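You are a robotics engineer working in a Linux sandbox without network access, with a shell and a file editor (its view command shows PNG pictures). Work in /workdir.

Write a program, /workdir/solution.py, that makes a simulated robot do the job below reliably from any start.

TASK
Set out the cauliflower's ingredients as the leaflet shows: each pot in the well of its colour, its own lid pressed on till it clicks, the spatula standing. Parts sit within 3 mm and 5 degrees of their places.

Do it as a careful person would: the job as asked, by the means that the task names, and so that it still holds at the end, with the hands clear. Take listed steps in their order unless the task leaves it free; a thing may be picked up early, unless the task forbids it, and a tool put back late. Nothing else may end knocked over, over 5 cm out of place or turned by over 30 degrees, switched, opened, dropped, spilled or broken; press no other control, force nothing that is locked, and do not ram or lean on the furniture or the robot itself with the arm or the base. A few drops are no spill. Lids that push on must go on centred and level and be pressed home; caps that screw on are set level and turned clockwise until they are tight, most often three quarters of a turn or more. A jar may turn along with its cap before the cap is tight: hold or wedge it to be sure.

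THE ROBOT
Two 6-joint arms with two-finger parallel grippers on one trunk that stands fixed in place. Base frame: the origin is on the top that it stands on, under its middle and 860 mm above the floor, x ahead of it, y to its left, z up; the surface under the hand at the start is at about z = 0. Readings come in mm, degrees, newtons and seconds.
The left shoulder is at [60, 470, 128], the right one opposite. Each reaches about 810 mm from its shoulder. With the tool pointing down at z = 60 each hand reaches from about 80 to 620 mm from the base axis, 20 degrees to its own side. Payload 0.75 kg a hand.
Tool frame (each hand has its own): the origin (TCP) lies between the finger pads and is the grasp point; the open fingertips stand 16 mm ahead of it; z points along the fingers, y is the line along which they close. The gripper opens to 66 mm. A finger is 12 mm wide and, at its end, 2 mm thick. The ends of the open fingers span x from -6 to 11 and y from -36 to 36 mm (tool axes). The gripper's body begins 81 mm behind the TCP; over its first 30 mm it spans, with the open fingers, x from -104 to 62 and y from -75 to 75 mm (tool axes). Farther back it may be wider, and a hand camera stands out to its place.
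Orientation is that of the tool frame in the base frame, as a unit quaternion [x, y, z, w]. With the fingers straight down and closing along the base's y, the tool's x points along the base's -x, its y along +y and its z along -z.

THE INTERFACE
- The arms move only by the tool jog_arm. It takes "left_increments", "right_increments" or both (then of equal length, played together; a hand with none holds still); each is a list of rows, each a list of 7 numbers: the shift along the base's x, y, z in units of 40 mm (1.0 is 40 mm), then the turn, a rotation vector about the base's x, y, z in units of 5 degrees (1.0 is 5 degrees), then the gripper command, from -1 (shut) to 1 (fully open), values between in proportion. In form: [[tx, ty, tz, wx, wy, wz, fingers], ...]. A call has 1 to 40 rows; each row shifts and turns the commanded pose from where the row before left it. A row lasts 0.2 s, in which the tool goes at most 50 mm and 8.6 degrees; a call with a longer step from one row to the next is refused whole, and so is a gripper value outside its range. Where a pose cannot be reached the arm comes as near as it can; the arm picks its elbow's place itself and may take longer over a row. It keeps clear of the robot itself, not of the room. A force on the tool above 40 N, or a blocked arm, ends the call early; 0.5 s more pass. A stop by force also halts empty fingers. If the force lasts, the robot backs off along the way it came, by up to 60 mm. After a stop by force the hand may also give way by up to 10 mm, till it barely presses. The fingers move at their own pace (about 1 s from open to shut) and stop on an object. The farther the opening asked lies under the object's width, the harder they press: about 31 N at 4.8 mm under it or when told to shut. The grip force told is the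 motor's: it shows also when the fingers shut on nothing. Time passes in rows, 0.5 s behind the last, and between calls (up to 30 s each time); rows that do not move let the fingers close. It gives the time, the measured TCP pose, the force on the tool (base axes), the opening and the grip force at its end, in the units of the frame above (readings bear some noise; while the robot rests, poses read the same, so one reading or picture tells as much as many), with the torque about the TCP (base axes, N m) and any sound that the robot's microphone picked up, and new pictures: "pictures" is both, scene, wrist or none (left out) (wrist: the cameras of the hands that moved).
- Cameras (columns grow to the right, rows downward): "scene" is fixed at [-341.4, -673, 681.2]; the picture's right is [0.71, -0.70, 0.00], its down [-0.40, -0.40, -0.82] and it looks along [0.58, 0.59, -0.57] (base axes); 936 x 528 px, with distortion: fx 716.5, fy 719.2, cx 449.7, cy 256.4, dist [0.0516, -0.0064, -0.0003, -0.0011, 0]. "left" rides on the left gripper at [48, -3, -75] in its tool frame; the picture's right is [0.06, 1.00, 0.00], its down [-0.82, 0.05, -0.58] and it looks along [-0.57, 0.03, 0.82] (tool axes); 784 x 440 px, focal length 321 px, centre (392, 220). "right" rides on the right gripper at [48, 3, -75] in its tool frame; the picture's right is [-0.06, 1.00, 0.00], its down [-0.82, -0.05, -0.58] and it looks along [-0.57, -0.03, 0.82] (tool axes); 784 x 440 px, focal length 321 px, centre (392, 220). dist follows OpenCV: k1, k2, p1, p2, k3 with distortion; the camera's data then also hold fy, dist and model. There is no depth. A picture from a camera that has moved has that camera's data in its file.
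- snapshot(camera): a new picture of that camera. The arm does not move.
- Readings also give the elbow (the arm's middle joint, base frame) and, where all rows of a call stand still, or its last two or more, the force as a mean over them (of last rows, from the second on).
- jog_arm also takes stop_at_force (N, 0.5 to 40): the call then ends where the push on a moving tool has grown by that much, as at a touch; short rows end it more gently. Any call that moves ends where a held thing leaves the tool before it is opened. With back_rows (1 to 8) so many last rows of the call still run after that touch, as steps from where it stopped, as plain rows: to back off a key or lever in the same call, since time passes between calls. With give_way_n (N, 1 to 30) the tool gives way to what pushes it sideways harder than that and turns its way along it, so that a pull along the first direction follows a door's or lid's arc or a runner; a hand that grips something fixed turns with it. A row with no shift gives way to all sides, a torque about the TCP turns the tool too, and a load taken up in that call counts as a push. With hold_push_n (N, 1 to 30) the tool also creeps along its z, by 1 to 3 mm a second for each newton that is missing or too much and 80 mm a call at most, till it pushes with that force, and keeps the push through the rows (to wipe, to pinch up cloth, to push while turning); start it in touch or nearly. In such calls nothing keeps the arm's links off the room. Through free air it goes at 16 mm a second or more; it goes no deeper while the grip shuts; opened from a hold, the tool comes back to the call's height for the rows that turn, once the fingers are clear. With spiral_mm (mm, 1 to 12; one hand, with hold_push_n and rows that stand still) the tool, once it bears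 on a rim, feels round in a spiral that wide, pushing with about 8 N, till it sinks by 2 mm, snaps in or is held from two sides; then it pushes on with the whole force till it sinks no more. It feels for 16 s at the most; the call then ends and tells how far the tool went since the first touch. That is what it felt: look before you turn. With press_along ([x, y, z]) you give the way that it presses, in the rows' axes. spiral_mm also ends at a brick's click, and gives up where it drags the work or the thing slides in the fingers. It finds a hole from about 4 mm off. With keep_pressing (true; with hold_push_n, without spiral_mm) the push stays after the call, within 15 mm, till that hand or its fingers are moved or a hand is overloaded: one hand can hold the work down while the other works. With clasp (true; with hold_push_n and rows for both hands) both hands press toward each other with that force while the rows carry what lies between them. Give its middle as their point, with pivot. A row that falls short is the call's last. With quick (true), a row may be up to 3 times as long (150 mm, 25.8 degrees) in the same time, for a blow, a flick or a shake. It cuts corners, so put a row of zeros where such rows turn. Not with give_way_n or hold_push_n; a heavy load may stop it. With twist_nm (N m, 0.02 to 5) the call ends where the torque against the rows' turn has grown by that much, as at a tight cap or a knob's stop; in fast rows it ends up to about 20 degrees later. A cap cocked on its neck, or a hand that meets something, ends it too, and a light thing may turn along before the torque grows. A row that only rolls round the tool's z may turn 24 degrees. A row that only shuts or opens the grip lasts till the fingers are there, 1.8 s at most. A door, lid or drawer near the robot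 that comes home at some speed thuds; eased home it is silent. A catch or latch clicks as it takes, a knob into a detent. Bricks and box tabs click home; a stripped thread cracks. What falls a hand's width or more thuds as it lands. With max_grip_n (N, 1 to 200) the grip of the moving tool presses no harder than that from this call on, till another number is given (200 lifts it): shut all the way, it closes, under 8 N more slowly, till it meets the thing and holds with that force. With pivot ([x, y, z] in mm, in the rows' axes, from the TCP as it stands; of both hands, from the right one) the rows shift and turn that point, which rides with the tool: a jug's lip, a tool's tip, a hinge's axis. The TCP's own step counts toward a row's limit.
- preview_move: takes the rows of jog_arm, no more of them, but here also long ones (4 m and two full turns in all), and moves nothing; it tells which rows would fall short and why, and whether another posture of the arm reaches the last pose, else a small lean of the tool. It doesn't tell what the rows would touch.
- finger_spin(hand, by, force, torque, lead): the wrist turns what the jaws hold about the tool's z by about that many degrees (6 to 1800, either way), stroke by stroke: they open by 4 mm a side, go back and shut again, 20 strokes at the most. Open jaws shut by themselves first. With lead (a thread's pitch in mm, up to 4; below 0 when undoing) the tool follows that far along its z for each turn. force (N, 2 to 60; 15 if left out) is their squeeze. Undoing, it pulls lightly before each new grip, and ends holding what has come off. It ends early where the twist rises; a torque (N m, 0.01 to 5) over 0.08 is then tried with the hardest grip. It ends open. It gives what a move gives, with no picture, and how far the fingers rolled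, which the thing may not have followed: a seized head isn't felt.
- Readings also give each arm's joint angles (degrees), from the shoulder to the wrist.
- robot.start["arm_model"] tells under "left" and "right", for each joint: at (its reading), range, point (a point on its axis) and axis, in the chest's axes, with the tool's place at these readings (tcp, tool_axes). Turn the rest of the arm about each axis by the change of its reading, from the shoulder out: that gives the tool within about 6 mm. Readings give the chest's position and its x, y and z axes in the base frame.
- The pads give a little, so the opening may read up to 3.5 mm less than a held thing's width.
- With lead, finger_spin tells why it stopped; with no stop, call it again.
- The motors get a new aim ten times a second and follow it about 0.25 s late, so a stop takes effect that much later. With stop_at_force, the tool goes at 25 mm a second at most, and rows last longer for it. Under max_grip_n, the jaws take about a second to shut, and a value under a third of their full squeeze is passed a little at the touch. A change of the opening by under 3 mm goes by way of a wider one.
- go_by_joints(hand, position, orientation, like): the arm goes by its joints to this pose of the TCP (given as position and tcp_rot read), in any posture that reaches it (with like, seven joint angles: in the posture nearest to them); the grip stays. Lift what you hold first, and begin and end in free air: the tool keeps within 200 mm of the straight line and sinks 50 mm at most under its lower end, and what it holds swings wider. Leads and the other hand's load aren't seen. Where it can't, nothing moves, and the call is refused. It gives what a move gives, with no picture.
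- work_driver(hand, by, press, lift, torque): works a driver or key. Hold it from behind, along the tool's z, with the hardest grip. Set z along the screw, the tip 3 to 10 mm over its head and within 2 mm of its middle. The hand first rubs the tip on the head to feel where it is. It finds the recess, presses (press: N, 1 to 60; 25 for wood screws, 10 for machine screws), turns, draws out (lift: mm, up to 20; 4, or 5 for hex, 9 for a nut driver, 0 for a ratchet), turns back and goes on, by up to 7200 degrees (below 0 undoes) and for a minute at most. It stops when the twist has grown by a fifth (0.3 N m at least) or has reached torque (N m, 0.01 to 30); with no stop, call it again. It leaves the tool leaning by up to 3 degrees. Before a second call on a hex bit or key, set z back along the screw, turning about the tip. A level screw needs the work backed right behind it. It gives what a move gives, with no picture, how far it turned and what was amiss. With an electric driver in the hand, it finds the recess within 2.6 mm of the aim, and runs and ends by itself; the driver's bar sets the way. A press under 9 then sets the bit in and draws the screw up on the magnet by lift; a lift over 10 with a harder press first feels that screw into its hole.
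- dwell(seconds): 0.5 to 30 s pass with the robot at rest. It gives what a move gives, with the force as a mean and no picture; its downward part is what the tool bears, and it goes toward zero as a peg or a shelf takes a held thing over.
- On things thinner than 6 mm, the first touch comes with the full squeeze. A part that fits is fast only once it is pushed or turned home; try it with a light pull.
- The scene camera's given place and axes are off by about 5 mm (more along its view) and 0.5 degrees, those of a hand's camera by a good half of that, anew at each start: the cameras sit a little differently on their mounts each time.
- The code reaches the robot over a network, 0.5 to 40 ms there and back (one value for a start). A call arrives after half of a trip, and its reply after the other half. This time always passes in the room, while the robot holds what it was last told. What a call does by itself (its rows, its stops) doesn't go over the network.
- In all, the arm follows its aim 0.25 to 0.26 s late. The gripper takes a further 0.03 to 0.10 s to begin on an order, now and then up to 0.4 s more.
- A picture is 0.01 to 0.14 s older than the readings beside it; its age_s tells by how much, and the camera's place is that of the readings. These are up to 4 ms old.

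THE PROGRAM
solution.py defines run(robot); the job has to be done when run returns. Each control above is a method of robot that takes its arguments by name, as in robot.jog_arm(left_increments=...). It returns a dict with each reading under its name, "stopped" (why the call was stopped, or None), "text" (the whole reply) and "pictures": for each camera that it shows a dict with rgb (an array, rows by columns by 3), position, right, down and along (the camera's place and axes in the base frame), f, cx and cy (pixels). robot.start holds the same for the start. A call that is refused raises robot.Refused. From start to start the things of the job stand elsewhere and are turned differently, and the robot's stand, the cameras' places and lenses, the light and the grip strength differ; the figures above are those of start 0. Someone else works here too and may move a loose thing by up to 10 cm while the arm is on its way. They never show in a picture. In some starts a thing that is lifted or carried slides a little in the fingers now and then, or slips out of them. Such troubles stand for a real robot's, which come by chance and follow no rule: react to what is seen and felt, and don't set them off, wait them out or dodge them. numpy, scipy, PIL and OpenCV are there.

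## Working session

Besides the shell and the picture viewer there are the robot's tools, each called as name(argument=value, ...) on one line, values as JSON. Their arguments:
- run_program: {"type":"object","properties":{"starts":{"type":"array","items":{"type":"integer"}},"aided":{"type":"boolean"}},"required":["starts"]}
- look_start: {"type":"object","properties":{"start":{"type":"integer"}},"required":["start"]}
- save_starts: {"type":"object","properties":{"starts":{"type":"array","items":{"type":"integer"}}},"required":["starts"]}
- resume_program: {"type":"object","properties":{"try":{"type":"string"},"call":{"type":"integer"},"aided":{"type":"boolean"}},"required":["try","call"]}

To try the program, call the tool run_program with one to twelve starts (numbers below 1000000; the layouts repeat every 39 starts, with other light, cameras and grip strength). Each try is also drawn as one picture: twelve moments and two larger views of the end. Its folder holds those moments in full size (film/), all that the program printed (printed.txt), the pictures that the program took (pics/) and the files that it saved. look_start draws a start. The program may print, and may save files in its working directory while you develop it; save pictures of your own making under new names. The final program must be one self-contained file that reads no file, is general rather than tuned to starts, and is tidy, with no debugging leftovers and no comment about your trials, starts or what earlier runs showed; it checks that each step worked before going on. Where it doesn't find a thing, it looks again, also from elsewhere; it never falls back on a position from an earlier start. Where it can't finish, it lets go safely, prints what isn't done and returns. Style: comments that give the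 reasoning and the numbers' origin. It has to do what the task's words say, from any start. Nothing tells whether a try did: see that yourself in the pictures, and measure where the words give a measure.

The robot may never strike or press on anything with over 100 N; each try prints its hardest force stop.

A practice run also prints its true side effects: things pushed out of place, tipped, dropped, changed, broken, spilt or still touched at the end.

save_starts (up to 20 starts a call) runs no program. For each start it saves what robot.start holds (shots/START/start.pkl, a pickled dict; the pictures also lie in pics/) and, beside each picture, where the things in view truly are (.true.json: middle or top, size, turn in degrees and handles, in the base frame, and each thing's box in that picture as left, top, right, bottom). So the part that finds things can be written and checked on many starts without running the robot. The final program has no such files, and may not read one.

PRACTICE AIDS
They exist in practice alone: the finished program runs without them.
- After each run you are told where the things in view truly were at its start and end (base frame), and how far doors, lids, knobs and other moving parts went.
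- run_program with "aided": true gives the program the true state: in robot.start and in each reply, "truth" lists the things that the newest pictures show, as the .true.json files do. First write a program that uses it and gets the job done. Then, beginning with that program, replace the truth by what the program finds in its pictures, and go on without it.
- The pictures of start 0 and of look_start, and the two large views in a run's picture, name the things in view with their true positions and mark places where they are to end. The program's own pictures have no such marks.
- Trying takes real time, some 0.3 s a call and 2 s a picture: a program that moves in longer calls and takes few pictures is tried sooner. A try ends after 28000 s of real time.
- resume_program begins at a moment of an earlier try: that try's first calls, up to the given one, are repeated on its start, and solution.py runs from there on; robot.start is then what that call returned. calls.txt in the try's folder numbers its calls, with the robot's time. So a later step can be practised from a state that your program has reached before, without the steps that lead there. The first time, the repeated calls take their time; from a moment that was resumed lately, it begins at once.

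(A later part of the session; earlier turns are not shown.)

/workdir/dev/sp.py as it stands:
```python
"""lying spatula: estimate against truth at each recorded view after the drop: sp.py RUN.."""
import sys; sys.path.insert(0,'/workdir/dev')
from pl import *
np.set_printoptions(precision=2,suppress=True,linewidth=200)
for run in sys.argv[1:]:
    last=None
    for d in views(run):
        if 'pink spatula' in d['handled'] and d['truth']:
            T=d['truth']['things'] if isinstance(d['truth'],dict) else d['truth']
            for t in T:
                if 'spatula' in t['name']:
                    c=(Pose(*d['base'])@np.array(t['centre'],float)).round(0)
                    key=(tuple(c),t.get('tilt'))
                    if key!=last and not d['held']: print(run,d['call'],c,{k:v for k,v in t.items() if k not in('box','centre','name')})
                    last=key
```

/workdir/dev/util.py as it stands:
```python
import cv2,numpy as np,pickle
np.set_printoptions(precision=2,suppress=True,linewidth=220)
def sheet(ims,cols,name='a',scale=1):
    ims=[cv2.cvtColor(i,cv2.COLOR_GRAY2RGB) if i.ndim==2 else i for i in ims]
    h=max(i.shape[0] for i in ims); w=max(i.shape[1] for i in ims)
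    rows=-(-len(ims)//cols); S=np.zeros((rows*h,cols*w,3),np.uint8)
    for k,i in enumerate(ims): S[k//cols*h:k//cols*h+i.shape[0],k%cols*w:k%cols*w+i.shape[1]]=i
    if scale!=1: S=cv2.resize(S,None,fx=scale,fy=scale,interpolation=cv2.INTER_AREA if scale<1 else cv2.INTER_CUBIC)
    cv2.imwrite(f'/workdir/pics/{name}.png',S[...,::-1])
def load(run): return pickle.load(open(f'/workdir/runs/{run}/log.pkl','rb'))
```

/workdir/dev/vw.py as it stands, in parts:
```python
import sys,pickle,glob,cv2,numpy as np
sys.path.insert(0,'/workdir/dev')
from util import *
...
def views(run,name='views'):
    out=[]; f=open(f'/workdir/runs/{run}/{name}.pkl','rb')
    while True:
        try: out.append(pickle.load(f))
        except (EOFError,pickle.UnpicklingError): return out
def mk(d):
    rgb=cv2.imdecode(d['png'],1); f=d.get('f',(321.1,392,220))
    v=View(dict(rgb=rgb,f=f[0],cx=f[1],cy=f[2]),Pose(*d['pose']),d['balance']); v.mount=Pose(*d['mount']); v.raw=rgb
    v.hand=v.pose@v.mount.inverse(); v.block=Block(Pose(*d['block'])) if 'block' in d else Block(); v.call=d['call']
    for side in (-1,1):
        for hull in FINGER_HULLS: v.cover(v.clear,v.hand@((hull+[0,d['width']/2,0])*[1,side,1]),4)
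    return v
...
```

run_program(starts=[84,85,86,87,88,89,90,91,92,93,94,95], aided=true)

```text
start 84: the program ran to its end; ended at 979 s after 409 calls; force stops 0; side effects: none; picture: runs/027_start84/film.png
truly, at the start (base frame, mm): orange parmesan pot middle [143.0, 282.0, 20.0], turned -39.0 degrees; yellow butter pot middle [447.0, 326.0, 32.0], turned -10.0 degrees; teal oil pot middle [334.0, 147.0, 32.0], turned 108.0 degrees; purple garlic pot middle [470.0, 36.0, 20.0], turned -146.0 degrees; blue salt pot middle [282.0, 333.0, 32.0], turned 150.0 degrees; red pepper pot middle [269.0, 235.0, 32.0], turned -156.0 degrees; green herbs pot middle [478.0, 105.0, 25.0], turned -89.0 degrees; pink mini spatula middle [405.0, -420.0, 75.0], turned -90.0 degrees; orange parmesan lid middle [179.0, -204.0, 16.0], turned -58.0 degrees; yellow butter lid middle [207.0, -426.0, 20.0], turned 5.0 degrees; teal oil lid middle [473.0, -448.0, 8.0], turned 46.0 degrees; purple garlic lid middle [165.0, -280.0, 8.0], turned -46.0 degrees; blue salt lid middle [401.0, -322.0, 20.0], turned 26.0 degrees; red pepper lid middle [469.0, -283.0, 8.0], turned -50.0 degrees; green herbs lid middle [278.0, -271.0, 20.0], turned 0.0 degrees; walnut prep block middle [320.0, -50.0, 30.0], turned -90.0 degrees
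truly, at the end (base frame, mm): orange parmesan pot middle [368.0, 61.0, 52.0], turned -24.0 degrees; yellow butter pot middle [368.0, -19.0, 52.0], turned -110.0 degrees; teal oil pot middle [368.0, -93.0, 52.0], turned 98.0 degrees; purple garlic pot middle [368.0, -167.0, 52.0], turned -148.0 degrees; blue salt pot middle [280.0, 25.0, 52.0], turned 120.0 degrees; red pepper pot middle [280.0, -54.0, 52.0], turned -166.0 degrees; green herbs pot middle [279.0, -125.0, 52.0], turned 172.0 degrees; pink mini spatula middle [275.0, -183.0, 95.0], turned -90.0 degrees; orange parmesan lid middle [368.0, 61.0, 74.0], turned -5.0 degrees; yellow butter lid middle [368.0, -19.0, 74.0], turned 45.0 degrees; teal oil lid middle [368.0, -93.0, 74.0], turned 71.0 degrees; purple garlic lid middle [368.0, -167.0, 74.0], turned -32.0 degrees; blue salt lid middle [280.0, 25.0, 74.0], turned -177.0 degrees; red pepper lid middle [280.0, -54.0, 74.0], turned 0.0 degrees; green herbs lid middle [279.0, -125.0, 74.0], turned 20.0 degrees; steel pot middle [435.0, 585.0, 139.0], turned -90.0 degrees
Trouble: test drop of blue lid
Trouble: test drop of pink spatula
All parts are in their places.

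start 85: the program ran to its end; ended at 1905 s after 536 calls; force stops 0; side effects: none; picture: runs/027_start85/film.png
truly, at the start (base frame, mm): orange parmesan pot middle [352.0, 343.0, 32.0], turned -69.0 degrees; yellow butter pot middle [222.0, 330.0, 32.0], turned -142.0 degrees; teal oil pot middle [193.0, 191.0, 32.0], turned -4.0 degrees; purple garlic pot middle [216.0, 419.0, 32.0], turned -51.0 degrees; blue salt pot middle [405.0, 452.0, 32.0], turned 94.0 degrees; red pepper pot middle [313.0, 266.0, 32.0], turned -20.0 degrees; green herbs pot middle [481.0, 179.0, 17.0], turned 83.0 degrees; pink mini spatula middle [405.0, -320.0, 75.0], turned -90.0 degrees; orange parmesan lid middle [235.0, -162.0, 20.0], turned -90.0 degrees; yellow butter lid middle [204.0, -234.0, 20.0], turned -18.0 degrees; teal oil lid middle [314.0, -150.0, 20.0], turned 82.0 degrees; purple garlic lid middle [460.0, -336.0, 14.0], turned -55.0 degrees; blue salt lid middle [395.0, -234.0, 20.0], turned 169.0 degrees; red pepper lid middle [178.0, -71.0, 13.0], turned -99.0 degrees; green herbs lid middle [253.0, -325.0, 20.0], turned 146.0 degrees; walnut prep block middle [320.0, 50.0, 30.0], turned -90.0 degrees
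truly, at the end (base frame, mm): orange parmesan pot middle [368.0, 162.0, 52.0], turned -95.0 degrees; yellow butter pot middle [369.0, 81.0, 52.0], turned -147.0 degrees; teal oil pot middle [368.0, 5.0, 52.0], turned -25.0 degrees; purple garlic pot middle [368.0, -67.0, 52.0], turned -91.0 degrees; blue salt pot middle [281.0, 126.0, 52.0], turned 102.0 degrees; red pepper pot middle [280.0, 47.0, 52.0], turned -41.0 degrees; green herbs pot middle [280.0, -25.0, 52.0], turned -86.0 degrees; pink mini spatula middle [282.0, -129.0, 42.0], turned -177.0 degrees; orange parmesan lid middle [368.0, 162.0, 74.0], turned -52.0 degrees; yellow butter lid middle [369.0, 81.0, 74.0], turned -48.0 degrees; teal oil lid middle [368.0, 5.0, 74.0], turned 92.0 degrees; purple garlic lid middle [368.0, -67.0, 74.0], turned -2.0 degrees; blue salt lid middle [281.0, 126.0, 74.0], turned -106.0 degrees; red pepper lid middle [280.0, 47.0, 74.0], turned 8.0 degrees; green herbs lid middle [280.0, -25.0, 74.0], turned 166.0 degrees; steel pot middle [435.0, 685.0, 139.0], turned -90.0 degrees
truly, parts that move: hot plate dial turns from 0 (shut) to -240 (open) degrees: -0 at the start, -0 to -0 on the way, -0 at the end
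Trouble: test drop of orange lid
Trouble: test drop of pink spatula
Trouble: the pink spatula cannot be made out
Trouble: the pink spatula cannot be made out
.py", line 695, in send
    self.read(self.call("jog_arm", **options))
              ~~~~~~~~~^^^^^^^^^^^^^^^^^^^^^^
  File "solution.py", line 569, in call
    reply = getattr(self.robot, control)(**arguments)
  File "solution.py", line 2283, in f
    if _STATE["t"] > 1900: raise RuntimeError("dev time cap")
                           ^^^^^^^^^^^^^^^^^^^^^^^^^^^^^^^^^^
RuntimeError: dev time cap

start 86: the program ran to its end; ended at 881 s after 427 calls; force stops 0; side effects: none; picture: runs/027_start86/film.png
truly, at the start (base frame, mm): orange parmesan pot middle [481.0, 222.0, 20.0], turned -40.0 degrees; yellow butter pot middle [463.0, 319.0, 28.0], turned 83.0 degrees; teal oil pot middle [220.0, 334.0, 32.0], turned -167.0 degrees; purple garlic pot middle [155.0, 279.0, 20.0], turned -75.0 degrees; blue salt pot middle [233.0, 176.0, 32.0], turned -96.0 degrees; red pepper pot middle [369.0, 233.0, 32.0], turned -117.0 degrees; green herbs pot middle [143.0, 89.0, 17.0], turned -94.0 degrees; pink mini spatula middle [405.0, -420.0, 75.0], turned -90.0 degrees; orange parmesan lid middle [345.0, -450.0, 20.0], turned 179.0 degrees; yellow butter lid middle [278.0, -340.0, 20.0], turned -110.0 degrees; teal oil lid middle [488.0, -428.0, 8.0], turned -113.0 degrees; purple garlic lid middle [160.0, -286.0, 8.0], turned 27.0 degrees; blue salt lid middle [473.0, -331.0, 8.0], turned -67.0 degrees; red pepper lid middle [370.0, -273.0, 20.0], turned -166.0 degrees; green herbs lid middle [241.0, -457.0, 20.0], turned -156.0 degrees; walnut prep block middle [320.0, -50.0, 30.0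], turned -90.0 degrees
truly, at the end (base frame, mm): orange parmesan pot middle [369.0, 63.0, 52.0], turned -79.0 degrees; yellow butter pot middle [368.0, -19.0, 52.0], turned 31.0 degrees; teal oil pot middle [369.0, -94.0, 52.0], turned 122.0 degrees; purple garlic pot middle [368.0, -167.0, 52.0], turned -107.0 degrees; blue salt pot middle [281.0, 24.0, 52.0], turned -97.0 degrees; red pepper pot middle [280.0, -54.0, 52.0], turned -151.0 degrees; green herbs pot middle [281.0, -125.0, 52.0], turned -101.0 degrees; pink mini spatula middle [275.0, -182.0, 95.0], turned -91.0 degrees; orange parmesan lid middle [369.0, 63.0, 74.0], turned -132.0 degrees; yellow butter lid middle [368.0, -19.0, 74.0], turned -80.0 degrees; teal oil lid middle [369.0, -94.0, 74.0], turned -99.0 degrees; purple garlic lid middle [368.0, -167.0, 74.0], turned -25.0 degrees; blue salt lid middle [281.0, 24.0, 74.0], turned -17.0 degrees; red pepper lid middle [280.0, -54.0, 74.0], turned -136.0 degrees; green herbs lid middle [281.0, -125.0, 74.0], turned -96.0 degrees; steel pot middle [435.0, 585.0, 139.0], turned -90.0 degrees
truly, parts that move: hot plate dial turns from 0 (shut) to -240 (open) degrees: -0 at the start, -0 to -0 on the way, -0 at the end; dial turns from 0 (shut) to 355 (open) degrees: 0 at the start, 0 to 0 on the way, 0 at the end
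Trouble: the teal pot is no longer where it was
Trouble: test drop of purple lid
Trouble: test drop of pink spatula
All parts are in their places.

start 87: the program ran to its end; ended at 1021 s after 404 calls; force stops 0; side effects: none; picture: runs/027_start87/film.png
truly, at the start (base frame, mm): orange parmesan pot middle [466.0, 282.0, 27.0], turned 104.0 degrees; yellow butter pot middle [292.0, 268.0, 32.0], turned -139.0 degrees; teal oil pot middle [221.0, 200.0, 32.0], turned 106.0 degrees; purple garlic pot middle [419.0, 348.0, 32.0], turned -4.0 degrees; blue salt pot middle [465.0, 70.0, 27.0], turned 78.0 degrees; red pepper pot middle [471.0, 192.0, 24.0], turned -87.0 degrees; green herbs pot middle [143.0, 214.0, 20.0], turned 51.0 degrees; pink mini spatula middle [405.0, -370.0, 75.0], turned -90.0 degrees; orange parmesan lid middle [458.0, -93.0, 17.0], turned -1.0 degrees; yellow butter lid middle [488.0, -336.0, 8.0], turned 57.0 degrees; teal oil lid middle [196.0, -391.0, 20.0], turned -115.0 degrees; purple garlic lid middle [155.0, -198.0, 8.0], turned 170.0 degrees; blue salt lid middle [461.0, -228.0, 15.0], turned 19.0 degrees; red pepper lid middle [315.0, -329.0, 20.0], turned -109.0 degrees; green herbs lid middle [464.0, -409.0, 11.0], turned 32.0 degrees; walnut prep block middle [320.0, 0.0, 30.0], turned -90.0 degrees
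truly, at the end (base frame, mm): orange parmesan pot middle [368.0, 113.0, 52.0], turned 58.0 degrees; yellow butter pot middle [369.0, 32.0, 52.0], turned -158.0 degrees; teal oil pot middle [368.0, -43.0, 52.0], turned 105.0 degrees; purple garlic pot middle [369.0, -116.0, 52.0], turned -103.0 degrees; blue salt pot middle [280.0, 75.0, 52.0], turned -10.0 degrees; red pepper pot middle [280.0, -4.0, 52.0], turned -139.0 degrees; green herbs pot middle [281.0, -75.0, 52.0], turned 48.0 degrees; pink mini spatula middle [274.0, -132.0, 95.0], turned 90.0 degrees; orange parmesan lid middle [368.0, 113.0, 74.0], turned 157.0 degrees; yellow butter lid middle [369.0, 32.0, 74.0], turned 119.0 degrees; teal oil lid middle [368.0, -43.0, 74.0], turned -87.0 degrees; purple garlic lid middle [369.0, -116.0, 74.0], turned 145.0 degrees; blue salt lid middle [280.0, 75.0, 74.0], turned 121.0 degrees; red pepper lid middle [280.0, -4.0, 74.0], turned -69.0 degrees; green herbs lid middle [281.0, -75.0, 74.0], turned 61.0 degrees; steel pot middle [435.0, 635.0, 139.0], turned -90.0 degrees
truly, parts that move: hot plate dial turns from 0 (shut) to -240 (open) degrees: -0 at the start, -0 to -0 on the way, -0 at the end; dial turns from 0 (shut) to 355 (open) degrees: 0 at the start, 0 to 0 on the way, 0 at the end
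Trouble: the purple pot is no longer where it was
Trouble: test drop of red pot
Trouble: the red pot is no longer where it was
Trouble: the red pot is no longer where it was
Trouble: test drop of pink spatula
All parts are in their places.

start 88: the program ran to its end; ended at 862 s after 394 calls; force stops 0; side effects: none; picture: runs/027_start88/film.png
truly, at the start (base frame, mm): orange parmesan pot middle [432.0, 344.0, 32.0], turned -90.0 degrees; yellow butter pot middle [284.0, 244.0, 32.0], turned -54.0 degrees; teal oil pot middle [413.0, 184.0, 32.0], turned -129.0 degrees; purple garlic pot middle [172.0, 300.0, 20.0], turned 138.0 degrees; blue salt pot middle [470.0, 264.0, 26.0], turned 120.0 degrees; red pepper pot middle [147.0, 156.0, 20.0], turned -62.0 degrees; green herbs pot middle [471.0, 94.0, 25.0], turned -56.0 degrees; pink mini spatula middle [405.0, -420.0, 75.0], turned -90.0 degrees; orange parmesan lid middle [235.0, -262.0, 20.0], turned -90.0 degrees; yellow butter lid middle [292.0, -366.0, 20.0], turned -87.0 degrees; teal oil lid middle [488.0, -337.0, 8.0], turned 116.0 degrees; purple garlic lid middle [461.0, -255.0, 14.0], turned 104.0 degrees; blue salt lid middle [202.0, -358.0, 20.0], turned 87.0 degrees; red pepper lid middle [354.0, -278.0, 20.0], turned -13.0 degrees; green herbs lid middle [156.0, -276.0, 8.0], turned 168.0 degrees; walnut prep block middle [320.0, -50.0, 30.0], turned -90.0 degrees
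truly, at the end (base frame, mm): orange parmesan pot middle [367.0, 62.0, 52.0], turned -65.0 degrees; yellow butter pot middle [369.0, -18.0, 52.0], turned -7.0 degrees; teal oil pot middle [368.0, -93.0, 52.0], turned -147.0 degrees; purple garlic pot middle [369.0, -167.0, 52.0], turned 106.0 degrees; blue salt pot middle [281.0, 25.0, 52.0], turned 61.0 degrees; red pepper pot middle [281.0, -55.0, 52.0], turned -52.0 degrees; green herbs pot middle [280.0, -124.0, 52.0], turned -150.0 degrees; pink mini spatula middle [276.0, -182.0, 95.0], turned -91.0 degrees; orange parmesan lid middle [367.0, 62.0, 74.0], turned -70.0 degrees; yellow butter lid middle [369.0, -19.0, 74.0], turned -47.0 degrees; teal oil lid middle [368.0, -93.0, 74.0], turned 150.0 degrees; purple garlic lid middle [369.0, -166.0, 74.0], turned -172.0 degrees; blue salt lid middle [281.0, 25.0, 74.0], turned 108.0 degrees; red pepper lid middle [281.0, -55.0, 74.0], turned 17.0 degrees; green herbs lid middle [280.0, -124.0, 74.0], turned 168.0 degrees; steel pot middle [435.0, 585.0, 139.0], turned -90.0 degrees
truly, parts that move: hot plate dial turns from 0 (shut) to -240 (open) degrees: -0 at the start, -0 to -0 on the way, -0 at the end; dial turns from 0 (shut) to 355 (open) degrees: 0 at the start, 0 to 0 on the way, 0 at the end
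Trouble: test drop of yellow pot
Trouble: test drop of pink spatula
All parts are in their places.

start 89: the program ran to its end; ended at 854 s after 352 calls; force stops 0; side effects: none; picture: runs/027_start89/film.png
truly, at the start (base frame, mm): orange parmesan pot middle [417.0, 366.0, 27.0], turned -61.0 degrees; yellow butter pot middle [398.0, 220.0, 32.0], turned 139.0 degrees; teal oil pot middle [212.0, 404.0, 32.0], turned -135.0 degrees; purple garlic pot middle [105.0, 253.0, 17.0], turned -91.0 degrees; blue salt pot middle [301.0, 366.0, 32.0], turned 1.0 degrees; red pepper pot middle [119.0, 135.0, 20.0], turned 11.0 degrees; green herbs pot middle [313.0, 280.0, 32.0], turned -128.0 degrees; pink mini spatula middle [355.0, -370.0, 75.0], turned -90.0 degrees; orange parmesan lid middle [92.0, -287.0, 8.0], turned 90.0 degrees; yellow butter lid middle [295.0, -360.0, 20.0], turned 163.0 degrees; teal oil lid middle [201.0, -315.0, 20.0], turned 14.0 degrees; purple garlic lid middle [445.0, -328.0, 8.0], turned -154.0 degrees; blue salt lid middle [412.0, 90.0, 15.0], turned 154.0 degrees; red pepper lid middle [379.0, -196.0, 20.0], turned -3.0 degrees; green herbs lid middle [308.0, -290.0, 20.0], turned -113.0 degrees; walnut prep block middle [270.0, 0.0, 30.0], turned -90.0 degrees
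truly, at the end (base frame, mm): orange parmesan pot middle [319.0, 112.0, 52.0], turned -99.0 degrees; yellow butter pot middle [319.0, 32.0, 52.0], turned 152.0 degrees; teal oil pot middle [318.0, -43.0, 52.0], turned -174.0 degrees; purple garlic pot middle [318.0, -116.0, 52.0], turned -79.0 degrees; blue salt pot middle [230.0, 75.0, 52.0], turned -1.0 degrees; red pepper pot middle [231.0, -4.0, 52.0], turned 16.0 degrees; green herbs pot middle [231.0, -75.0, 52.0], turned -162.0 degrees; pink mini spatula middle [226.0, -132.0, 95.0], turned -91.0 degrees; orange parmesan lid middle [319.0, 112.0, 74.0], turned -10.0 degrees; yellow butter lid middle [319.0, 32.0, 74.0], turned -157.0 degrees; teal oil lid middle [318.0, -43.0, 74.0], turned 24.0 degrees; purple garlic lid middle [318.0, -116.0, 74.0], turned -114.0 degrees; blue salt lid middle [230.0, 75.0, 74.0], turned -84.0 degrees; red pepper lid middle [231.0, -4.0, 74.0], turned 12.0 degrees; green herbs lid middle [231.0, -75.0, 74.0], turned -133.0 degrees; steel pot middle [385.0, 635.0, 139.0], turned -90.0 degrees
truly, parts that move: hot plate dial turns from 0 (shut) to -240 (open) degrees: -0 at the start, -0 to -0 on the way, -0 at the end
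Trouble: test drop of yellow pot
Trouble: test drop of pink spatula
All parts are in their places.

start 90: the program ran to its end; ended at 1904 s after 587 calls; force stops 0; side effects: none; picture: runs/027_start90/film.png
truly, at the start (base frame, mm): orange parmesan pot middle [383.0, 230.0, 32.0], turned -23.0 degrees; yellow butter pot middle [472.0, 282.0, 25.0], turned 76.0 degrees; teal oil pot middle [347.0, 305.0, 32.0], turned 2.0 degrees; purple garlic pot middle [418.0, 354.0, 32.0], turned -175.0 degrees; blue salt pot middle [413.0, 152.0, 32.0], turned -23.0 degrees; red pepper pot middle [204.0, 174.0, 32.0], turned 13.0 degrees; green herbs pot middle [473.0, -4.0, 20.0], turned 70.0 degrees; pink mini spatula middle [405.0, -420.0, 75.0], turned -90.0 degrees; orange parmesan lid middle [232.0, -422.0, 20.0], turned -41.0 degrees; yellow butter lid middle [370.0, -262.0, 20.0], turned -132.0 degrees; teal oil lid middle [461.0, -428.0, 15.0], turned 86.0 degrees; purple garlic lid middle [446.0, -328.0, 20.0], turned -135.0 degrees; blue salt lid middle [140.0, -345.0, 8.0], turned 130.0 degrees; red pepper lid middle [152.0, -215.0, 8.0], turned -106.0 degrees; green herbs lid middle [462.0, -234.0, 13.0], turned -34.0 degrees; walnut prep block middle [320.0, -50.0, 30.0], turned -90.0 degrees
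truly, at the end (base frame, mm): orange parmesan pot middle [369.0, 63.0, 52.0], turned -28.0 degrees; yellow butter pot middle [368.0, -18.0, 52.0], turned 24.0 degrees; teal oil pot middle [368.0, -95.0, 52.0], turned -48.0 degrees; purple garlic pot middle [369.0, -167.0, 52.0], turned -102.0 degrees; blue salt pot middle [281.0, 25.0, 52.0], turned -116.0 degrees; red pepper pot middle [280.0, -55.0, 52.0], turned 13.0 degrees; green herbs pot middle [281.0, -125.0, 52.0], turned 79.0 degrees; pink mini spatula middle [430.0, -338.0, 18.0], turned -28.0 degrees; orange parmesan lid middle [369.0, 63.0, 74.0], turned -1.0 degrees; yellow butter lid middle [368.0, -18.0, 74.0], turned 88.0 degrees; teal oil lid middle [368.0, -95.0, 74.0], turned 131.0 degrees; purple garlic lid middle [369.0, -167.0, 74.0], turned -110.0 degrees; blue salt lid middle [281.0, 25.0, 74.0], turned 130.0 degrees; red pepper lid middle [280.0, -55.0, 74.0], turned -116.0 degrees; green herbs lid middle [281.0, -125.0, 74.0], turned 56.0 degrees; steel pot middle [435.0, 585.0, 139.0], turned -90.0 degrees
truly, parts that move: hot plate dial turns from 0 (shut) to -240 (open) degrees: -0 at the start, -0 to -0 on the way, -0 at the end; dial turns from 0 (shut) to 355 (open) degrees: 0 at the start, 0 to 0 on the way, 0 at the end
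Trouble: the purple pot is no longer where it was
Trouble: the left arm fell short: stopped in row 12 (left hand): the held thing left the tool; the commanded pose is now the measured one
Trouble: test drop of yellow lid
Trouble: test drop of pink spatula
Trouble: the pink spatula is not to be found
Trouble: the pink spatula is not to be found
Trouble: the pink spatula is not to be found
.py", line 695, in send
    self.read(self.call("jog_arm", **options))
              ~~~~~~~~~^^^^^^^^^^^^^^^^^^^^^^
  File "solution.py", line 569, in call
    reply = getattr(self.robot, control)(**arguments)
  File "solution.py", line 2283, in f
    if _STATE["t"] > 1900: raise RuntimeError("dev time cap")
                           ^^^^^^^^^^^^^^^^^^^^^^^^^^^^^^^^^^
RuntimeError: dev time cap

start 91: the program ran to its end; ended at 1338 s after 575 calls; force stops 0; side effects: none; picture: runs/027_start91/film.png
truly, at the start (base frame, mm): orange parmesan pot middle [159.0, 296.0, 20.0], turned -172.0 degrees; yellow butter pot middle [374.0, 333.0, 32.0], turned 154.0 degrees; teal oil pot middle [153.0, 211.0, 20.0], turned 156.0 degrees; purple garlic pot middle [471.0, 320.0, 20.0], turned -109.0 degrees; blue salt pot middle [297.0, 384.0, 32.0], turned -36.0 degrees; red pepper pot middle [204.0, 419.0, 32.0], turned -111.0 degrees; green herbs pot middle [386.0, 437.0, 32.0], turned 100.0 degrees; pink mini spatula middle [405.0, -320.0, 75.0], turned -90.0 degrees; orange parmesan lid middle [233.0, -334.0, 20.0], turned 38.0 degrees; yellow butter lid middle [478.0, -212.0, 8.0], turned 35.0 degrees; purple garlic lid middle [245.0, -163.0, 20.0], turned -142.0 degrees; blue salt lid middle [481.0, -300.0, 8.0], turned 45.0 degrees; red pepper lid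 middle [379.0, -248.0, 20.0], turned -5.0 degrees; green herbs lid middle [476.0, -118.0, 8.0], turned -180.0 degrees; walnut prep block middle [320.0, 50.0, 30.0], turned -90.0 degrees; ingredient board middle [320.0, 50.0, 17.0], turned -90.0 degrees
truly, at the end (base frame, mm): orange parmesan pot middle [369.0, 163.0, 52.0], turned -157.0 degrees; yellow butter pot middle [369.0, 82.0, 52.0], turned 131.0 degrees; teal oil pot middle [369.0, 7.0, 52.0], turned 167.0 degrees; purple garlic pot middle [368.0, -65.0, 52.0], turned -149.0 degrees; blue salt pot middle [281.0, 124.0, 52.0], turned -76.0 degrees; red pepper pot middle [281.0, 46.0, 52.0], turned -151.0 degrees; green herbs pot middle [280.0, -24.0, 52.0], turned 172.0 degrees; pink mini spatula middle [275.0, -82.0, 95.0], turned -91.0 degrees; orange parmesan lid middle [369.0, 163.0, 74.0], turned 124.0 degrees; yellow butter lid middle [369.0, 82.0, 74.0], turned 97.0 degrees; teal oil lid middle [369.0, 7.0, 74.0], turned 30.0 degrees; purple garlic lid middle [368.0, -65.0, 74.0], turned -142.0 degrees; blue salt lid middle [281.0, 124.0, 74.0], turned -20.0 degrees; red pepper lid middle [281.0, 46.0, 74.0], turned 85.0 degrees; green herbs lid middle [280.0, -24.0, 74.0], turned 77.0 degrees; teaspoon middle [275.0, -480.0, 7.0], turned -86.0 degrees
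truly, parts that move: hot plate dial turns from 0 (shut) to -240 (open) degrees: -0 at the start, -0 to -0 on the way, -0 at the end; dial turns from 0 (shut) to 355 (open) degrees: 0 at the start, 0 to 0 on the way, 0 at the end
Trouble: test drop of green pot
Trouble: no way to take the green pot from where it is
Trouble: the green pot cannot be made out
Trouble: the left arm fell short: out of reach
Trouble: test drop of pink spatula
Trouble: the left arm fell short: out of reach
Trouble: the left arm fell short: out of reach
Trouble: the left arm fell short: out of reach
Trouble: the left arm fell short: out of reach
Trouble: the left arm fell short: out of reach
All parts are in their places.

start 92: the program ran to its end; ended at 1606 s after 537 calls; force stops 0; side effects: none; picture: runs/027_start92/film.png
truly, at the start (base frame, mm): orange parmesan pot middle [233.0, 358.0, 32.0], turned -72.0 degrees; yellow butter pot middle [495.0, 256.0, 20.0], turned 110.0 degrees; teal oil pot middle [292.0, 239.0, 32.0], turned -150.0 degrees; purple garlic pot middle [421.0, 228.0, 32.0], turned 36.0 degrees; blue salt pot middle [426.0, 316.0, 32.0], turned -101.0 degrees; red pepper pot middle [144.0, 132.0, 17.0], turned 98.0 degrees; green herbs pot middle [151.0, 199.0, 20.0], turned -91.0 degrees; pink mini spatula middle [405.0, -420.0, 75.0], turned -90.0 degrees; orange parmesan lid middle [152.0, -338.0, 8.0], turned -141.0 degrees; yellow butter lid middle [238.0, -261.0, 20.0], turned 131.0 degrees; teal oil lid middle [239.0, -445.0, 20.0], turned -21.0 degrees; purple garlic lid middle [460.0, -374.0, 14.0], turned 62.0 degrees; blue salt lid middle [480.0, -300.0, 8.0], turned 169.0 degrees; red pepper lid middle [321.0,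 -332.0, 20.0], turned -172.0 degrees; green herbs lid middle [479.0, -445.0, 8.0], turned 136.0 degrees; walnut prep block middle [320.0, -50.0, 30.0], turned -90.0 degrees
truly, at the end (base frame, mm): orange parmesan pot middle [368.0, 63.0, 52.0], turned -102.0 degrees; yellow butter pot middle [368.0, -19.0, 52.0], turned 139.0 degrees; teal oil pot middle [368.0, -95.0, 52.0], turned -140.0 degrees; purple garlic pot middle [369.0, -166.0, 52.0], turned -27.0 degrees; blue salt pot middle [281.0, 25.0, 52.0], turned -100.0 degrees; red pepper pot middle [281.0, -54.0, 52.0], turned -158.0 degrees; green herbs pot middle [281.0, -125.0, 52.0], turned -125.0 degrees; pink mini spatula middle [331.0, -366.0, 18.0], turned -33.0 degrees; orange parmesan lid middle [368.0, 63.0, 74.0], turned -11.0 degrees; yellow butter lid middle [368.0, -19.0, 74.0], turned 141.0 degrees; teal oil lid middle [368.0, -95.0, 74.0], turned -29.0 degrees; purple garlic lid middle [369.0, -166.0, 74.0], turned 100.0 degrees; blue salt lid middle [281.0, 25.0, 74.0], turned -133.0 degrees; red pepper lid middle [281.0, -54.0, 74.0], turned -142.0 degrees; green herbs lid middle [281.0, -125.0, 74.0], turned 176.0 degrees; steel pot middle [435.0, 585.0, 139.0], turned -90.0 degrees
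truly, parts that move: hot plate dial turns from 0 (shut) to -240 (open) degrees: -0 at the start, -0 to -0 on the way, -0 at the end; dial turns from 0 (shut) to 355 (open) degrees: 0 at the start, 0 to 0 on the way, 0 at the end
Trouble: the left arm fell short: stopped in row 13 (left hand): the held thing left the tool; the commanded pose is now the measured one
Trouble: the red pot has slid too far in the fingers
Trouble: the right arm fell short: stopped in row 10 (right hand): the held thing left the tool; the commanded pose is now the measured one
Trouble: the teal lid is no longer where it was
Trouble: test drop of orange lid
Trouble: test drop of pink spatula
Trouble: the pink spatula is not to be found
Trouble: the pink spatula is not to be found
Trouble: the pink spatula is not to be found
Trouble: the pink spatula is not to be found
Trouble: the pink spatula is not to be found
Not done: pink spatula

start 93: the program ran to its end; ended at 886 s after 412 calls; force stops 0; side effects: none; picture: runs/027_start93/film.png
truly, at the start (base frame, mm): orange parmesan pot middle [163.0, 344.0, 20.0], turned -77.0 degrees; yellow butter pot middle [367.0, 262.0, 32.0], turned 38.0 degrees; teal oil pot middle [278.0, 377.0, 32.0], turned 60.0 degrees; purple garlic pot middle [146.0, 218.0, 17.0], turned 92.0 degrees; blue salt pot middle [200.0, 415.0, 32.0], turned 91.0 degrees; red pepper pot middle [378.0, 349.0, 32.0], turned -63.0 degrees; green herbs pot middle [295.0, 287.0, 32.0], turned 137.0 degrees; pink mini spatula middle [405.0, -320.0, 75.0], turned -90.0 degrees; orange parmesan lid middle [229.0, -347.0, 20.0], turned -130.0 degrees; yellow butter lid middle [339.0, -330.0, 20.0], turned 28.0 degrees; teal oil lid middle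 [181.0, -260.0, 16.0], turned 58.0 degrees; purple garlic lid middle [464.0, -312.0, 11.0], turned -12.0 degrees; blue salt lid middle [448.0, -161.0, 20.0], turned 18.0 degrees; red pepper lid middle [385.0, -173.0, 20.0], turned 92.0 degrees; green herbs lid middle [155.0, -190.0, 8.0], turned -25.0 degrees; walnut prep block middle [320.0, 50.0, 30.0], turned -90.0 degrees
truly, at the end (base frame, mm): orange parmesan pot middle [368.0, 163.0, 52.0], turned -73.0 degrees; yellow butter pot middle [368.0, 81.0, 52.0], turned 23.0 degrees; teal oil pot middle [368.0, 6.0, 52.0], turned 19.0 degrees; purple garlic pot middle [368.0, -65.0, 52.0], turned 178.0 degrees; blue salt pot middle [281.0, 125.0, 52.0], turned 52.0 degrees; red pepper pot middle [280.0, 47.0, 52.0], turned -103.0 degrees; green herbs pot middle [281.0, -25.0, 52.0], turned 51.0 degrees; pink mini spatula middle [275.0, -82.0, 95.0], turned -92.0 degrees; orange parmesan lid middle [368.0, 163.0, 74.0], turned -92.0 degrees; yellow butter lid middle [368.0, 81.0, 74.0], turned 97.0 degrees; teal oil lid middle [368.0, 6.0, 74.0], turned 104.0 degrees; purple garlic lid middle [368.0, -65.0, 74.0], turned 46.0 degrees; blue salt lid middle [281.0, 125.0, 74.0], turned 43.0 degrees; red pepper lid middle [280.0, 47.0, 74.0], turned 111.0 degrees; green herbs lid middle [281.0, -25.0, 74.0], turned -35.0 degrees; small mixing bowl middle [425.0, -485.0, 39.0], turned -90.0 degrees
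truly, parts that move: hot plate dial turns from 0 (shut) to -240 (open) degrees: -0 at the start, -0 to -0 on the way, -0 at the end
Trouble: the left arm fell short: stopped in row 8 (left hand): the held thing left the tool; the commanded pose is now the measured one
Trouble: the left arm fell short: stopped in row 8 (left hand): the held thing left the tool; the commanded pose is now the measured one
Trouble: test drop of orange lid
Trouble: test drop of pink spatula
All parts are in their places.

start 94: the program ran to its end; ended at 1501 s after 440 calls; force stops 0; side effects: none; picture: runs/027_start94/film.png
truly, at the start (base frame, mm): orange parmesan pot middle [331.0, 350.0, 32.0], turned 79.0 degrees; yellow butter pot middle [412.0, 334.0, 32.0], turned 163.0 degrees; teal oil pot middle [161.0, 294.0, 20.0], turned -25.0 degrees; purple garlic pot middle [193.0, 55.0, 32.0], turned -156.0 degrees; blue salt pot middle [328.0, 143.0, 32.0], turned 0.0 degrees; red pepper pot middle [474.0, 83.0, 20.0], turned -96.0 degrees; green herbs pot middle [148.0, 189.0, 17.0], turned 91.0 degrees; pink mini spatula middle [405.0, -420.0, 75.0], turned -90.0 degrees; orange parmesan lid middle [240.0, -372.0, 20.0], turned 71.0 degrees; yellow butter lid middle [469.0, -426.0, 11.0], turned 171.0 degrees; teal oil lid middle [136.0, -189.0, 8.0], turned 116.0 degrees; purple garlic lid middle [478.0, -331.0, 8.0], turned -36.0 degrees; blue salt lid middle [462.0, 11.0, 15.0], turned -49.0 degrees; red pepper lid middle [387.0, -292.0, 20.0], turned 114.0 degrees; green herbs lid middle [372.0, -357.0, 20.0], turned -90.0 degrees; walnut prep block middle [320.0, -50.0, 30.0], turned -90.0 degrees
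truly, at the end (base frame, mm): orange parmesan pot middle [368.0, 61.0, 52.0], turned 39.0 degrees; yellow butter pot middle [368.0, -17.0, 52.0], turned 73.0 degrees; teal oil pot middle [367.0, -94.0, 52.0], turned -15.0 degrees; purple garlic pot middle [369.0, -166.0, 52.0], turned -161.0 degrees; blue salt pot middle [280.0, 26.0, 52.0], turned -10.0 degrees; red pepper pot middle [280.0, -54.0, 52.0], turned -116.0 degrees; green herbs pot middle [279.0, -126.0, 52.0], turned 103.0 degrees; pink mini spatula middle [275.0, -182.0, 95.0], turned -91.0 degrees; orange parmesan lid middle [368.0, 61.0, 74.0], turned 101.0 degrees; yellow butter lid middle [368.0, -17.0, 74.0], turned 154.0 degrees; teal oil lid middle [367.0, -94.0, 74.0], turned 113.0 degrees; purple garlic lid middle [369.0, -166.0, 74.0], turned -1.0 degrees; blue salt lid middle [280.0, 26.0, 74.0], turned -113.0 degrees; red pepper lid middle [280.0, -54.0, 74.0], turned 144.0 degrees; green herbs lid middle [279.0, -126.0, 74.0], turned -10.0 degrees; steel pot middle [435.0, 585.0, 139.0], turned -90.0 degrees
truly, parts that move: hot plate dial turns from 0 (shut) to -240 (open) degrees: -0 at the start, -0 to -0 on the way, -0 at the end
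Trouble: the orange pot is no longer where it was
Trouble: test drop of teal lid
Trouble: the fingers did not get down round the blue lid
Trouble: test drop of pink spatula
Trouble: the pink spatula is not to be found
All parts are in their places.

start 95: the program ran to its end; ended at 1902 s after 434 calls; force stops 0; side effects: none; picture: runs/027_start95/film.png
truly, at the start (base frame, mm): orange parmesan pot middle [466.0, 168.0, 27.0], turned -114.0 degrees; yellow butter pot middle [229.0, 252.0, 32.0], turned 147.0 degrees; teal oil pot middle [422.0, 400.0, 32.0], turned -33.0 degrees; purple garlic pot middle [491.0, 329.0, 20.0], turned 111.0 degrees; blue salt pot middle [203.0, 368.0, 32.0], turned 16.0 degrees; red pepper pot middle [236.0, 458.0, 32.0], turned 91.0 degrees; green herbs pot middle [368.0, 274.0, 32.0], turned 167.0 degrees; pink mini spatula middle [405.0, -320.0, 75.0], turned -90.0 degrees; orange parmesan lid middle [156.0, -166.0, 8.0], turned -43.0 degrees; yellow butter lid middle [204.0, -309.0, 20.0], turned 69.0 degrees; teal oil lid middle [486.0, -283.0, 8.0], turned -5.0 degrees; purple garlic lid middle [265.0, -173.0, 20.0], turned -154.0 degrees; blue salt lid middle [277.0, -339.0, 20.0], turned -129.0 degrees; red pepper lid middle [229.0, -246.0, 20.0], turned 177.0 degrees; green herbs lid middle [462.0, -189.0, 14.0], turned -113.0 degrees; walnut prep block middle [320.0, 50.0, 30.0], turned -90.0 degrees
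truly, at the end (base frame, mm): orange parmesan pot middle [369.0, 162.0, 52.0], turned -151.0 degrees; yellow butter pot middle [369.0, 82.0, 52.0], turned 152.0 degrees; teal oil pot middle [369.0, 6.0, 52.0], turned -83.0 degrees; purple garlic pot middle [368.0, -66.0, 52.0], turned 71.0 degrees; blue salt pot middle [203.0, 368.0, 32.0], turned 16.0 degrees; red pepper pot middle [236.0, 458.0, 32.0], turned 91.0 degrees; green herbs pot middle [366.0, 159.0, 79.0], turned 173.0 degrees; pink mini spatula middle [405.0, -320.0, 75.0], turned -90.0 degrees; orange parmesan lid middle [156.0, -166.0, 8.0], turned -43.0 degrees; yellow butter lid middle [204.0, -309.0, 20.0], turned 69.0 degrees; teal oil lid middle [486.0, -283.0, 8.0], turned -5.0 degrees; purple garlic lid middle [265.0, -173.0, 20.0], turned -154.0 degrees; blue salt lid middle [277.0, -339.0, 20.0], turned -129.0 degrees; red pepper lid middle [229.0, -246.0, 20.0], turned 177.0 degrees; green herbs lid middle [461.0, -188.0, 14.0], turned -112.0 degrees; walnut prep block middle [320.0, 50.0, 30.0], turned -90.0 degrees
truly, parts that move: dial turns from 0 (shut) to 355 (open) degrees: 0 at the start, 0 to 0 on the way, 0 at the end
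Trouble: test drop of green pot
Trouble: the green pot cannot be made out
Trouble: the green pot cannot be made out
Trouble: the green pot cannot be made out
.py", line 695, in send
    self.read(self.call("jog_arm", **options))
              ~~~~~~~~~^^^^^^^^^^^^^^^^^^^^^^
  File "solution.py", line 569, in call
    reply = getattr(self.robot, control)(**arguments)
  File "solution.py", line 2283, in f
    if _STATE["t"] > 1900: raise RuntimeError("dev time cap")
                           ^^^^^^^^^^^^^^^^^^^^^^^^^^^^^^^^^^
RuntimeError: dev time cap
```

```bash
cd /workdir && cp dev/final_025.py solution.py
for s in 85 90 92 94; do echo "== $s"; awk '/DROPPED pink/{f=1} f' runs/027_start$s/notes.txt | grep -v -E 'route|settle|found (teal|purple|green|red|blue|yellow|orange)' | cut -c1-130 | head -14; done; echo == 95;  awk '/DROPPED/{f=1} f' runs/027_start95/notes.txt | grep -v -E 'route|settle' | cut -c1-130 | head -16; python3 dev/sp.py 027_start85 027_start90 027_start92 027_start94 | cut -c1-160
```

```text
== 85
[325 823s] DROPPED pink spatula 17 [ -1.77 -175.21 238.52]
[325 823s] TROUBLE test drop of pink spatula
[329 829s] search pink spatula 0 None
[330 834s] search pink spatula 0 None
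[331 840s] search pink spatula 0.40 [ -42.81 -100.72 72.31] [ 0.04 -0.97 -0.24]
[332 849s] search pink spatula 0.47 [ -43.7 -100.33 72.51] [ 0.06 -0.94 -0.34]
[333 858s] search pink spatula 0.40 [ -43.36 -101.11 74. ] [ 0.05 -0.94 -0.35]
[334 871s] search pink spatula 0.42 [-49.23 -98.01 54. ] [ 0.16 -0.99 -0. ]
[335 878s] search pink spatula 0 None
[336 882s] search pink spatula 0 None
[337 885s] search pink spatula 0 None
[339 891s] search pink spatula 0 None
[340 894s] search pink spatula 0 None
[341 898s] search pink spatula 0 None
== 90
[463 1236s] DROPPED pink spatula 9 [ 79.59 -324.86 236.19]
[463 1236s] TROUBLE test drop of pink spatula
[467 1243s] search pink spatula 0 None
[468 1248s] search pink spatula 0 None
[469 1257s] search pink spatula 0 None
[470 1268s] search pink spatula 0 None
[471 1277s] search pink spatula 0 None
[472 1292s] search pink spatula 0 None
[473 1309s] search pink spatula 0 None
[474 1319s] search pink spatula 0 None
[475 1325s] search pink spatula 0 None
[477 1334s] search pink spatula 0 None
[478 1338s] search pink spatula 0 None
[479 1344s] search pink spatula 0 None
== 92
[396 779s] DROPPED pink spatula 10 [ 63.9 -290.85 238.44]
[396 779s] TROUBLE test drop of pink spatula
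[400 786s] search pink spatula 0 None
[401 791s] search pink spatula 0 None
[402 803s] search pink spatula 0 None
[403 819s] search pink spatula 0 None
[404 832s] search pink spatula 0 None
[405 845s] search pink spatula 0 None
[406 853s] search pink spatula 0 None
[407 864s] search pink spatula 0 None
[409 880s] search pink spatula 0 None
[410 890s] search pink spatula 0 None
[411 896s] search pink spatula 0 None
[412 899s] search pink spatula 0 None
== 94
[319 800s] DROPPED pink spatula 13 [ 38.54 -230.92 236.3 ]
[319 800s] TROUBLE test drop of pink spatula
[323 806s] search pink spatula 0.58 [ -7.3 -224.46 18. ] [-1. 0.09 0. ]
[324 812s] locate pink spatula 0 1 None 0.06
[325 819s] search pink spatula 0.65 [ -6.8 -224.77 18. ] [-1. 0.09 -0. ]
[326 830s] locate pink spatula 0 1 None 0.05
[327 839s] search pink spatula 0 None
[328 848s] search pink spatula 0 None
[329 869s] search pink spatula 0 None
[330 895s] search pink spatula 0 None
[331 912s] search pink spatula 0 None
[332 919s] search pink spatula 0 None
[333 924s] search pink spatula 0 None
[334 930s] search pink spatula 0 None
== 95
[98 251s] DROPPED green pot 12 [ 45.73 121.34 150.56]
[98 251s] TROUBLE test drop of green pot
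[103 258s] search green pot 0 None
[104 262s] search green pot 0 None
[105 270s] search green pot 0.47 [-45.48 -71.9 63.02] [0.22 0.96 0.18]
[106 277s] search green pot 0.47 [-45.48 -71.9 63.02] [0.22 0.96 0.18]
[107 285s] search green pot 0.47 [-45.48 -71.9 63.02] [0.22 0.96 0.18]
[108 293s] search green pot 0 None
[109 300s] search green pot 0 None
[110 305s] search green pot 0 None
[111 309s] search green pot 0 None
[113 316s] search green pot 0 None
[114 320s] search green pot 0 None
[115 326s] search green pot 0.51 [ 60.27 191.23 28.79] [-0.99 0.15 0. ]
[116 334s] search green pot 0.54 [ 55.54 174.05 32. ] [ 0. -0. 1.]
[118 344s] locate green pot 0 1 None 0.00
027_start85 329 [ -42. -177.   42.] {'size': [26.0, 12.0, 125.0], 'yaw': -177.0, 'tilt': 67, 'foot_top_z': [11.0, 73.0]}
027_start90 467 [ 117. -279.   18.] {'size': [26.0, 12.0, 125.0], 'yaw': -28.0, 'tilt': 90, 'foot_top_z': [10.0, 26.0]}
027_start90 517 [ 116. -280.   18.] {'size': [26.0, 12.0, 125.0], 'yaw': -28.0, 'tilt': 90, 'foot_top_z': [10.0, 26.0]}
027_start90 518 [ 115. -280.   18.] {'size': [26.0, 12.0, 125.0], 'yaw': -28.0, 'tilt': 90, 'foot_top_z': [10.0, 26.0]}
027_start92 400 [  11. -319.   18.] {'size': [26.0, 12.0, 125.0], 'yaw': -33.0, 'tilt': 90, 'foot_top_z': [10.0, 26.0]}
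027_start92 534 [  10. -319.   18.] {'size': [26.0, 12.0, 125.0], 'yaw': -33.0, 'tilt': 90, 'foot_top_z': [10.0, 26.0]}
027_start94 323 [  -4. -225.   18.] {'size': [26.0, 12.0, 125.0], 'yaw': -95.0, 'tilt': 90, 'foot_top_z': [11.0, 26.0]}
027_start94 362 [ -47. -264.   18.] {'size': [26.0, 12.0, 125.0], 'yaw': -176.0, 'tilt': 90, 'foot_top_z': [11.0, 25.0]}
027_start94 405 [ -37. -227.   75.] {'size': [26.0, 12.0, 125.0], 'yaw': 169.0, 'tilt': 0, 'foot_top_z': [12.0, 137.0]}
027_start94 425 [ -42. -133.   95.] {'size': [26.0, 12.0, 125.0], 'yaw': -91.0, 'tilt': 0, 'foot_top_z': [32.0, 157.0]}
```

```bash
cd /workdir && awk '/DROPPED/{f=1} f' runs/027_start91/notes.txt | grep -E 'DROPPED|TROUBLE|>>|green pot|plan pink' | grep -v -E "snap|found" | cut -c1-190 | head -70
```

```text
[103 267s] DROPPED green pot 11 [-16.91 387.04 149.09]
[103 267s] TROUBLE test drop of green pot
[108 274s] search green pot 0.51 [-66.16 360.46 28.76] [-0.94 -0.33 -0. ]
[109 278s] search green pot 0.51 [-66.07 360.57 28.58] [-0.94 -0.34 -0. ]
[110 281s] search green pot 0.51 [-66.07 360.57 28.58] [-0.94 -0.34 -0. ]
[111 287s] search green pot 0.58 [-66.39 361.48 28.81] [0.94 0.34 0. ]
[112 294s] locate green pot 0.55 2 [-66.56 360.76 28.21] [-0.94 -0.34 -0. ] 0.89
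[113 298s] locate green pot 0.63 1 [-68.03 359.05 28.44] [0.94 0.35 0. ] 0.91
[114 307s] locate green pot 0.47 1 [-65.7 360.78 28.26] [-0.94 -0.34 0. ] 0.70
[115 314s] locate green pot 0.40 1 [-66.35 360.08 28.65] [-0.94 -0.34 0. ] 0.81
[116 318s] search green pot 0.56 [-67.06 361.23 28.73] [-0.94 -0.34 -0. ]
[117 321s] locate green pot 0.41 1 [-66.68 359.98 28.56] [-0.94 -0.34 0. ] 0.80
[118 325s] locate green pot 0.53 2 [-65.26 359.81 23.63] [ 0.96 0.29 -0.01] 0.89
[118 325s] TROUBLE no way to take the green pot from where it is
[123 332s] locate green pot 0.54 3 [-64.68 359.51 22.55] [ 0.95 0.31 -0.01] 0.93
[124 337s] locate green pot 0.50 4 [-66.36 360.37 26.45] [0.94 0.34 0. ] 0.88
[125 346s] locate green pot 0.44 1 [-65.82 360.83 28.31] [-0.94 -0.35 0. ] 0.70
[126 353s] locate green pot 0.42 1 [-66.6 360. 28.66] [-0.94 -0.34 0. ] 0.84
[127 356s] locate green pot 0.43 1 [-66.37 360.01 28.71] [-0.94 -0.34 0. ] 0.82
[128 360s] locate green pot 0.31 2 [-65.04 360.05 25.16] [-0.94 -0.34 -0.03] 0.89
[128 360s] TROUBLE the green pot cannot be made out
[133 366s] search green pot 0.40 [-66.71 360.91 28.86] [-0.95 -0.31 -0. ]
[134 370s] search green pot 0.56 [-65.53 361.18 27.46] [-0.94 -0.33 -0.05]
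[135 375s] locate green pot 0.54 3 [-65.72 360.8 27.17] [-0.94 -0.34 -0.03] 0.90
[136 380s] locate green pot 0.45 4 [-66.22 360.36 26.58] [0.94 0.34 0. ] 0.84
[137 389s] locate green pot 0.43 1 [-65.66 361.04 28.27] [-0.94 -0.35 0. ] 0.70
[138 396s] locate green pot 0.45 1 [-66.63 360.1 28.51] [-0.94 -0.34 0. ] 0.82
[139 399s] locate green pot 0.41 1 [-66.4 359.9 28.68] [-0.94 -0.34 -0. ] 0.83
[140 402s] search green pot 0.42 [-66.81 361.19 28.89] [-0.95 -0.31 -0. ]
[141 406s] search green pot 0.58 [-65.6 361.4 27.37] [-0.94 -0.33 -0.05]
[142 410s] locate green pot 0.54 3 [-65.66 360.74 26.79] [-0.94 -0.34 -0.03] 0.90
[143 410s] >> ['every row is in reach']
[144 410s] >> ['every row is in reach']
[145 410s] >> ['every row is in reach']
[146 410s] >> ["left hand would fall short: row 5 (row 5: the arm would meet the robot's body; short by 9.0 mm and 0.0 degrees; no clear posture r"]
[147 410s] >> ['every row is in reach']
[147 410s] plan green pot left -90.00 [-69.28 361.1 35.55] [ 0.09 -0.15 -0.98] [-87.12 272.12 37.79] [-0. 0. -1.] False
[148 416s] hover green pot 0.62 [ 0.25 -0.79 -1.11] [-0.94 -0.34 -0.03]
[158 438s] locate green pot 0.58 1 [-84.96 268.39 24.17] [ 0.71 -0.71 -0.03] 0.76
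[159 440s] locate green pot 0.66 1 [-85.94 268.97 28.67] [-0.7 0.71 0. ] 0.83
[160 444s] locate green pot 0.75 2 [-85.86 268.99 28.61] [-0.71 0.71 -0. ] 0.84
[161 444s] >> ['every row is in reach']
[161 444s] plan green pot left -52.00 [-91.23 276.59 37.41] [ 0.34 -0.53 -0.78] [-61.74 213.42 41.18] [-0.73 -0.3 -0.62] False
[162 450s] hover green pot 0.82 [ 0.03 -0.25 -0.37] [-0.71 0.71 -0. ]
[163 452s] >> ["left hand out of reach, approached as far as the arm can: row 6 (row 6: the arm would meet the robot's body; short by 5.0 mm and 0"]
[163 452s] TROUBLE the left arm fell short: out of reach
[169 460s] >> ['every row is in reach']
[170 460s] >> ['every row is in reach']
[171 460s] >> ['every row is in reach']
[172 460s] >> ["left hand would fall short: row 3 (row 3: the arm would meet the robot's body; short by 27.0 mm and 0.0 degrees; no clear posture "]
[173 460s] >> ["left hand would fall short: row 3 (row 3: the arm would meet the robot's body; short by 17.0 mm and 0.0 degrees; no clear posture "]
[174 460s] >> ["left hand would fall short: row 3 (row 3: the arm would meet the robot's body; short by 7.0 mm and 0.0 degrees; no clear posture r"]
[175 460s] >> ['every row is in reach']
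[176 460s] >> ["left hand would fall short: row 4 (row 4: the arm would meet the robot's body; short by 27.0 mm and 0.0 degrees; no clear posture "]
[177 460s] >> ['every row is in reach']
[220 551s] >> ['every row is in reach']
[221 551s] >> ['every row is in reach']
[222 551s] >> ['every row is in reach']
[223 551s] >> ['every row is in reach']
[224 551s] >> ['every row is in reach']
[262 634s] >> ['every row is in reach']
[263 634s] >> ['every row is in reach']
[264 634s] >> ['every row is in reach']
[265 634s] >> ['every row is in reach']
[266 634s] >> ['every row is in reach']
[267 634s] >> ['every row is in reach']
[268 634s] >> ['every row is in reach']
[269 634s] >> ['every row is in reach']
[270 634s] >> ['every row is in reach']
[271 634s] >> ['every row is in reach']
```

```bash
cd /workdir && cat > /tmp/m.py <<'E'
import sys; sys.path.insert(0,'/workdir/dev')
from vw import *
ims=[]
for a in sys.argv[1:]:
    run,c=a.split(':'); d=[d for d in views(run) if d['call']==int(c)][-1]; im=mk(d).raw.copy(); cv2.putText(im,a,(4,16),0,.55,(255,255,0),2); ims.append(im)
sheet(ims,2,'a',.85)
E
python3 /tmp/m.py 027_start90:467 027_start92:400 027_start94:324 027_start85:329 027_start95:103 027_start91:113
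```

```text
(no output)
```

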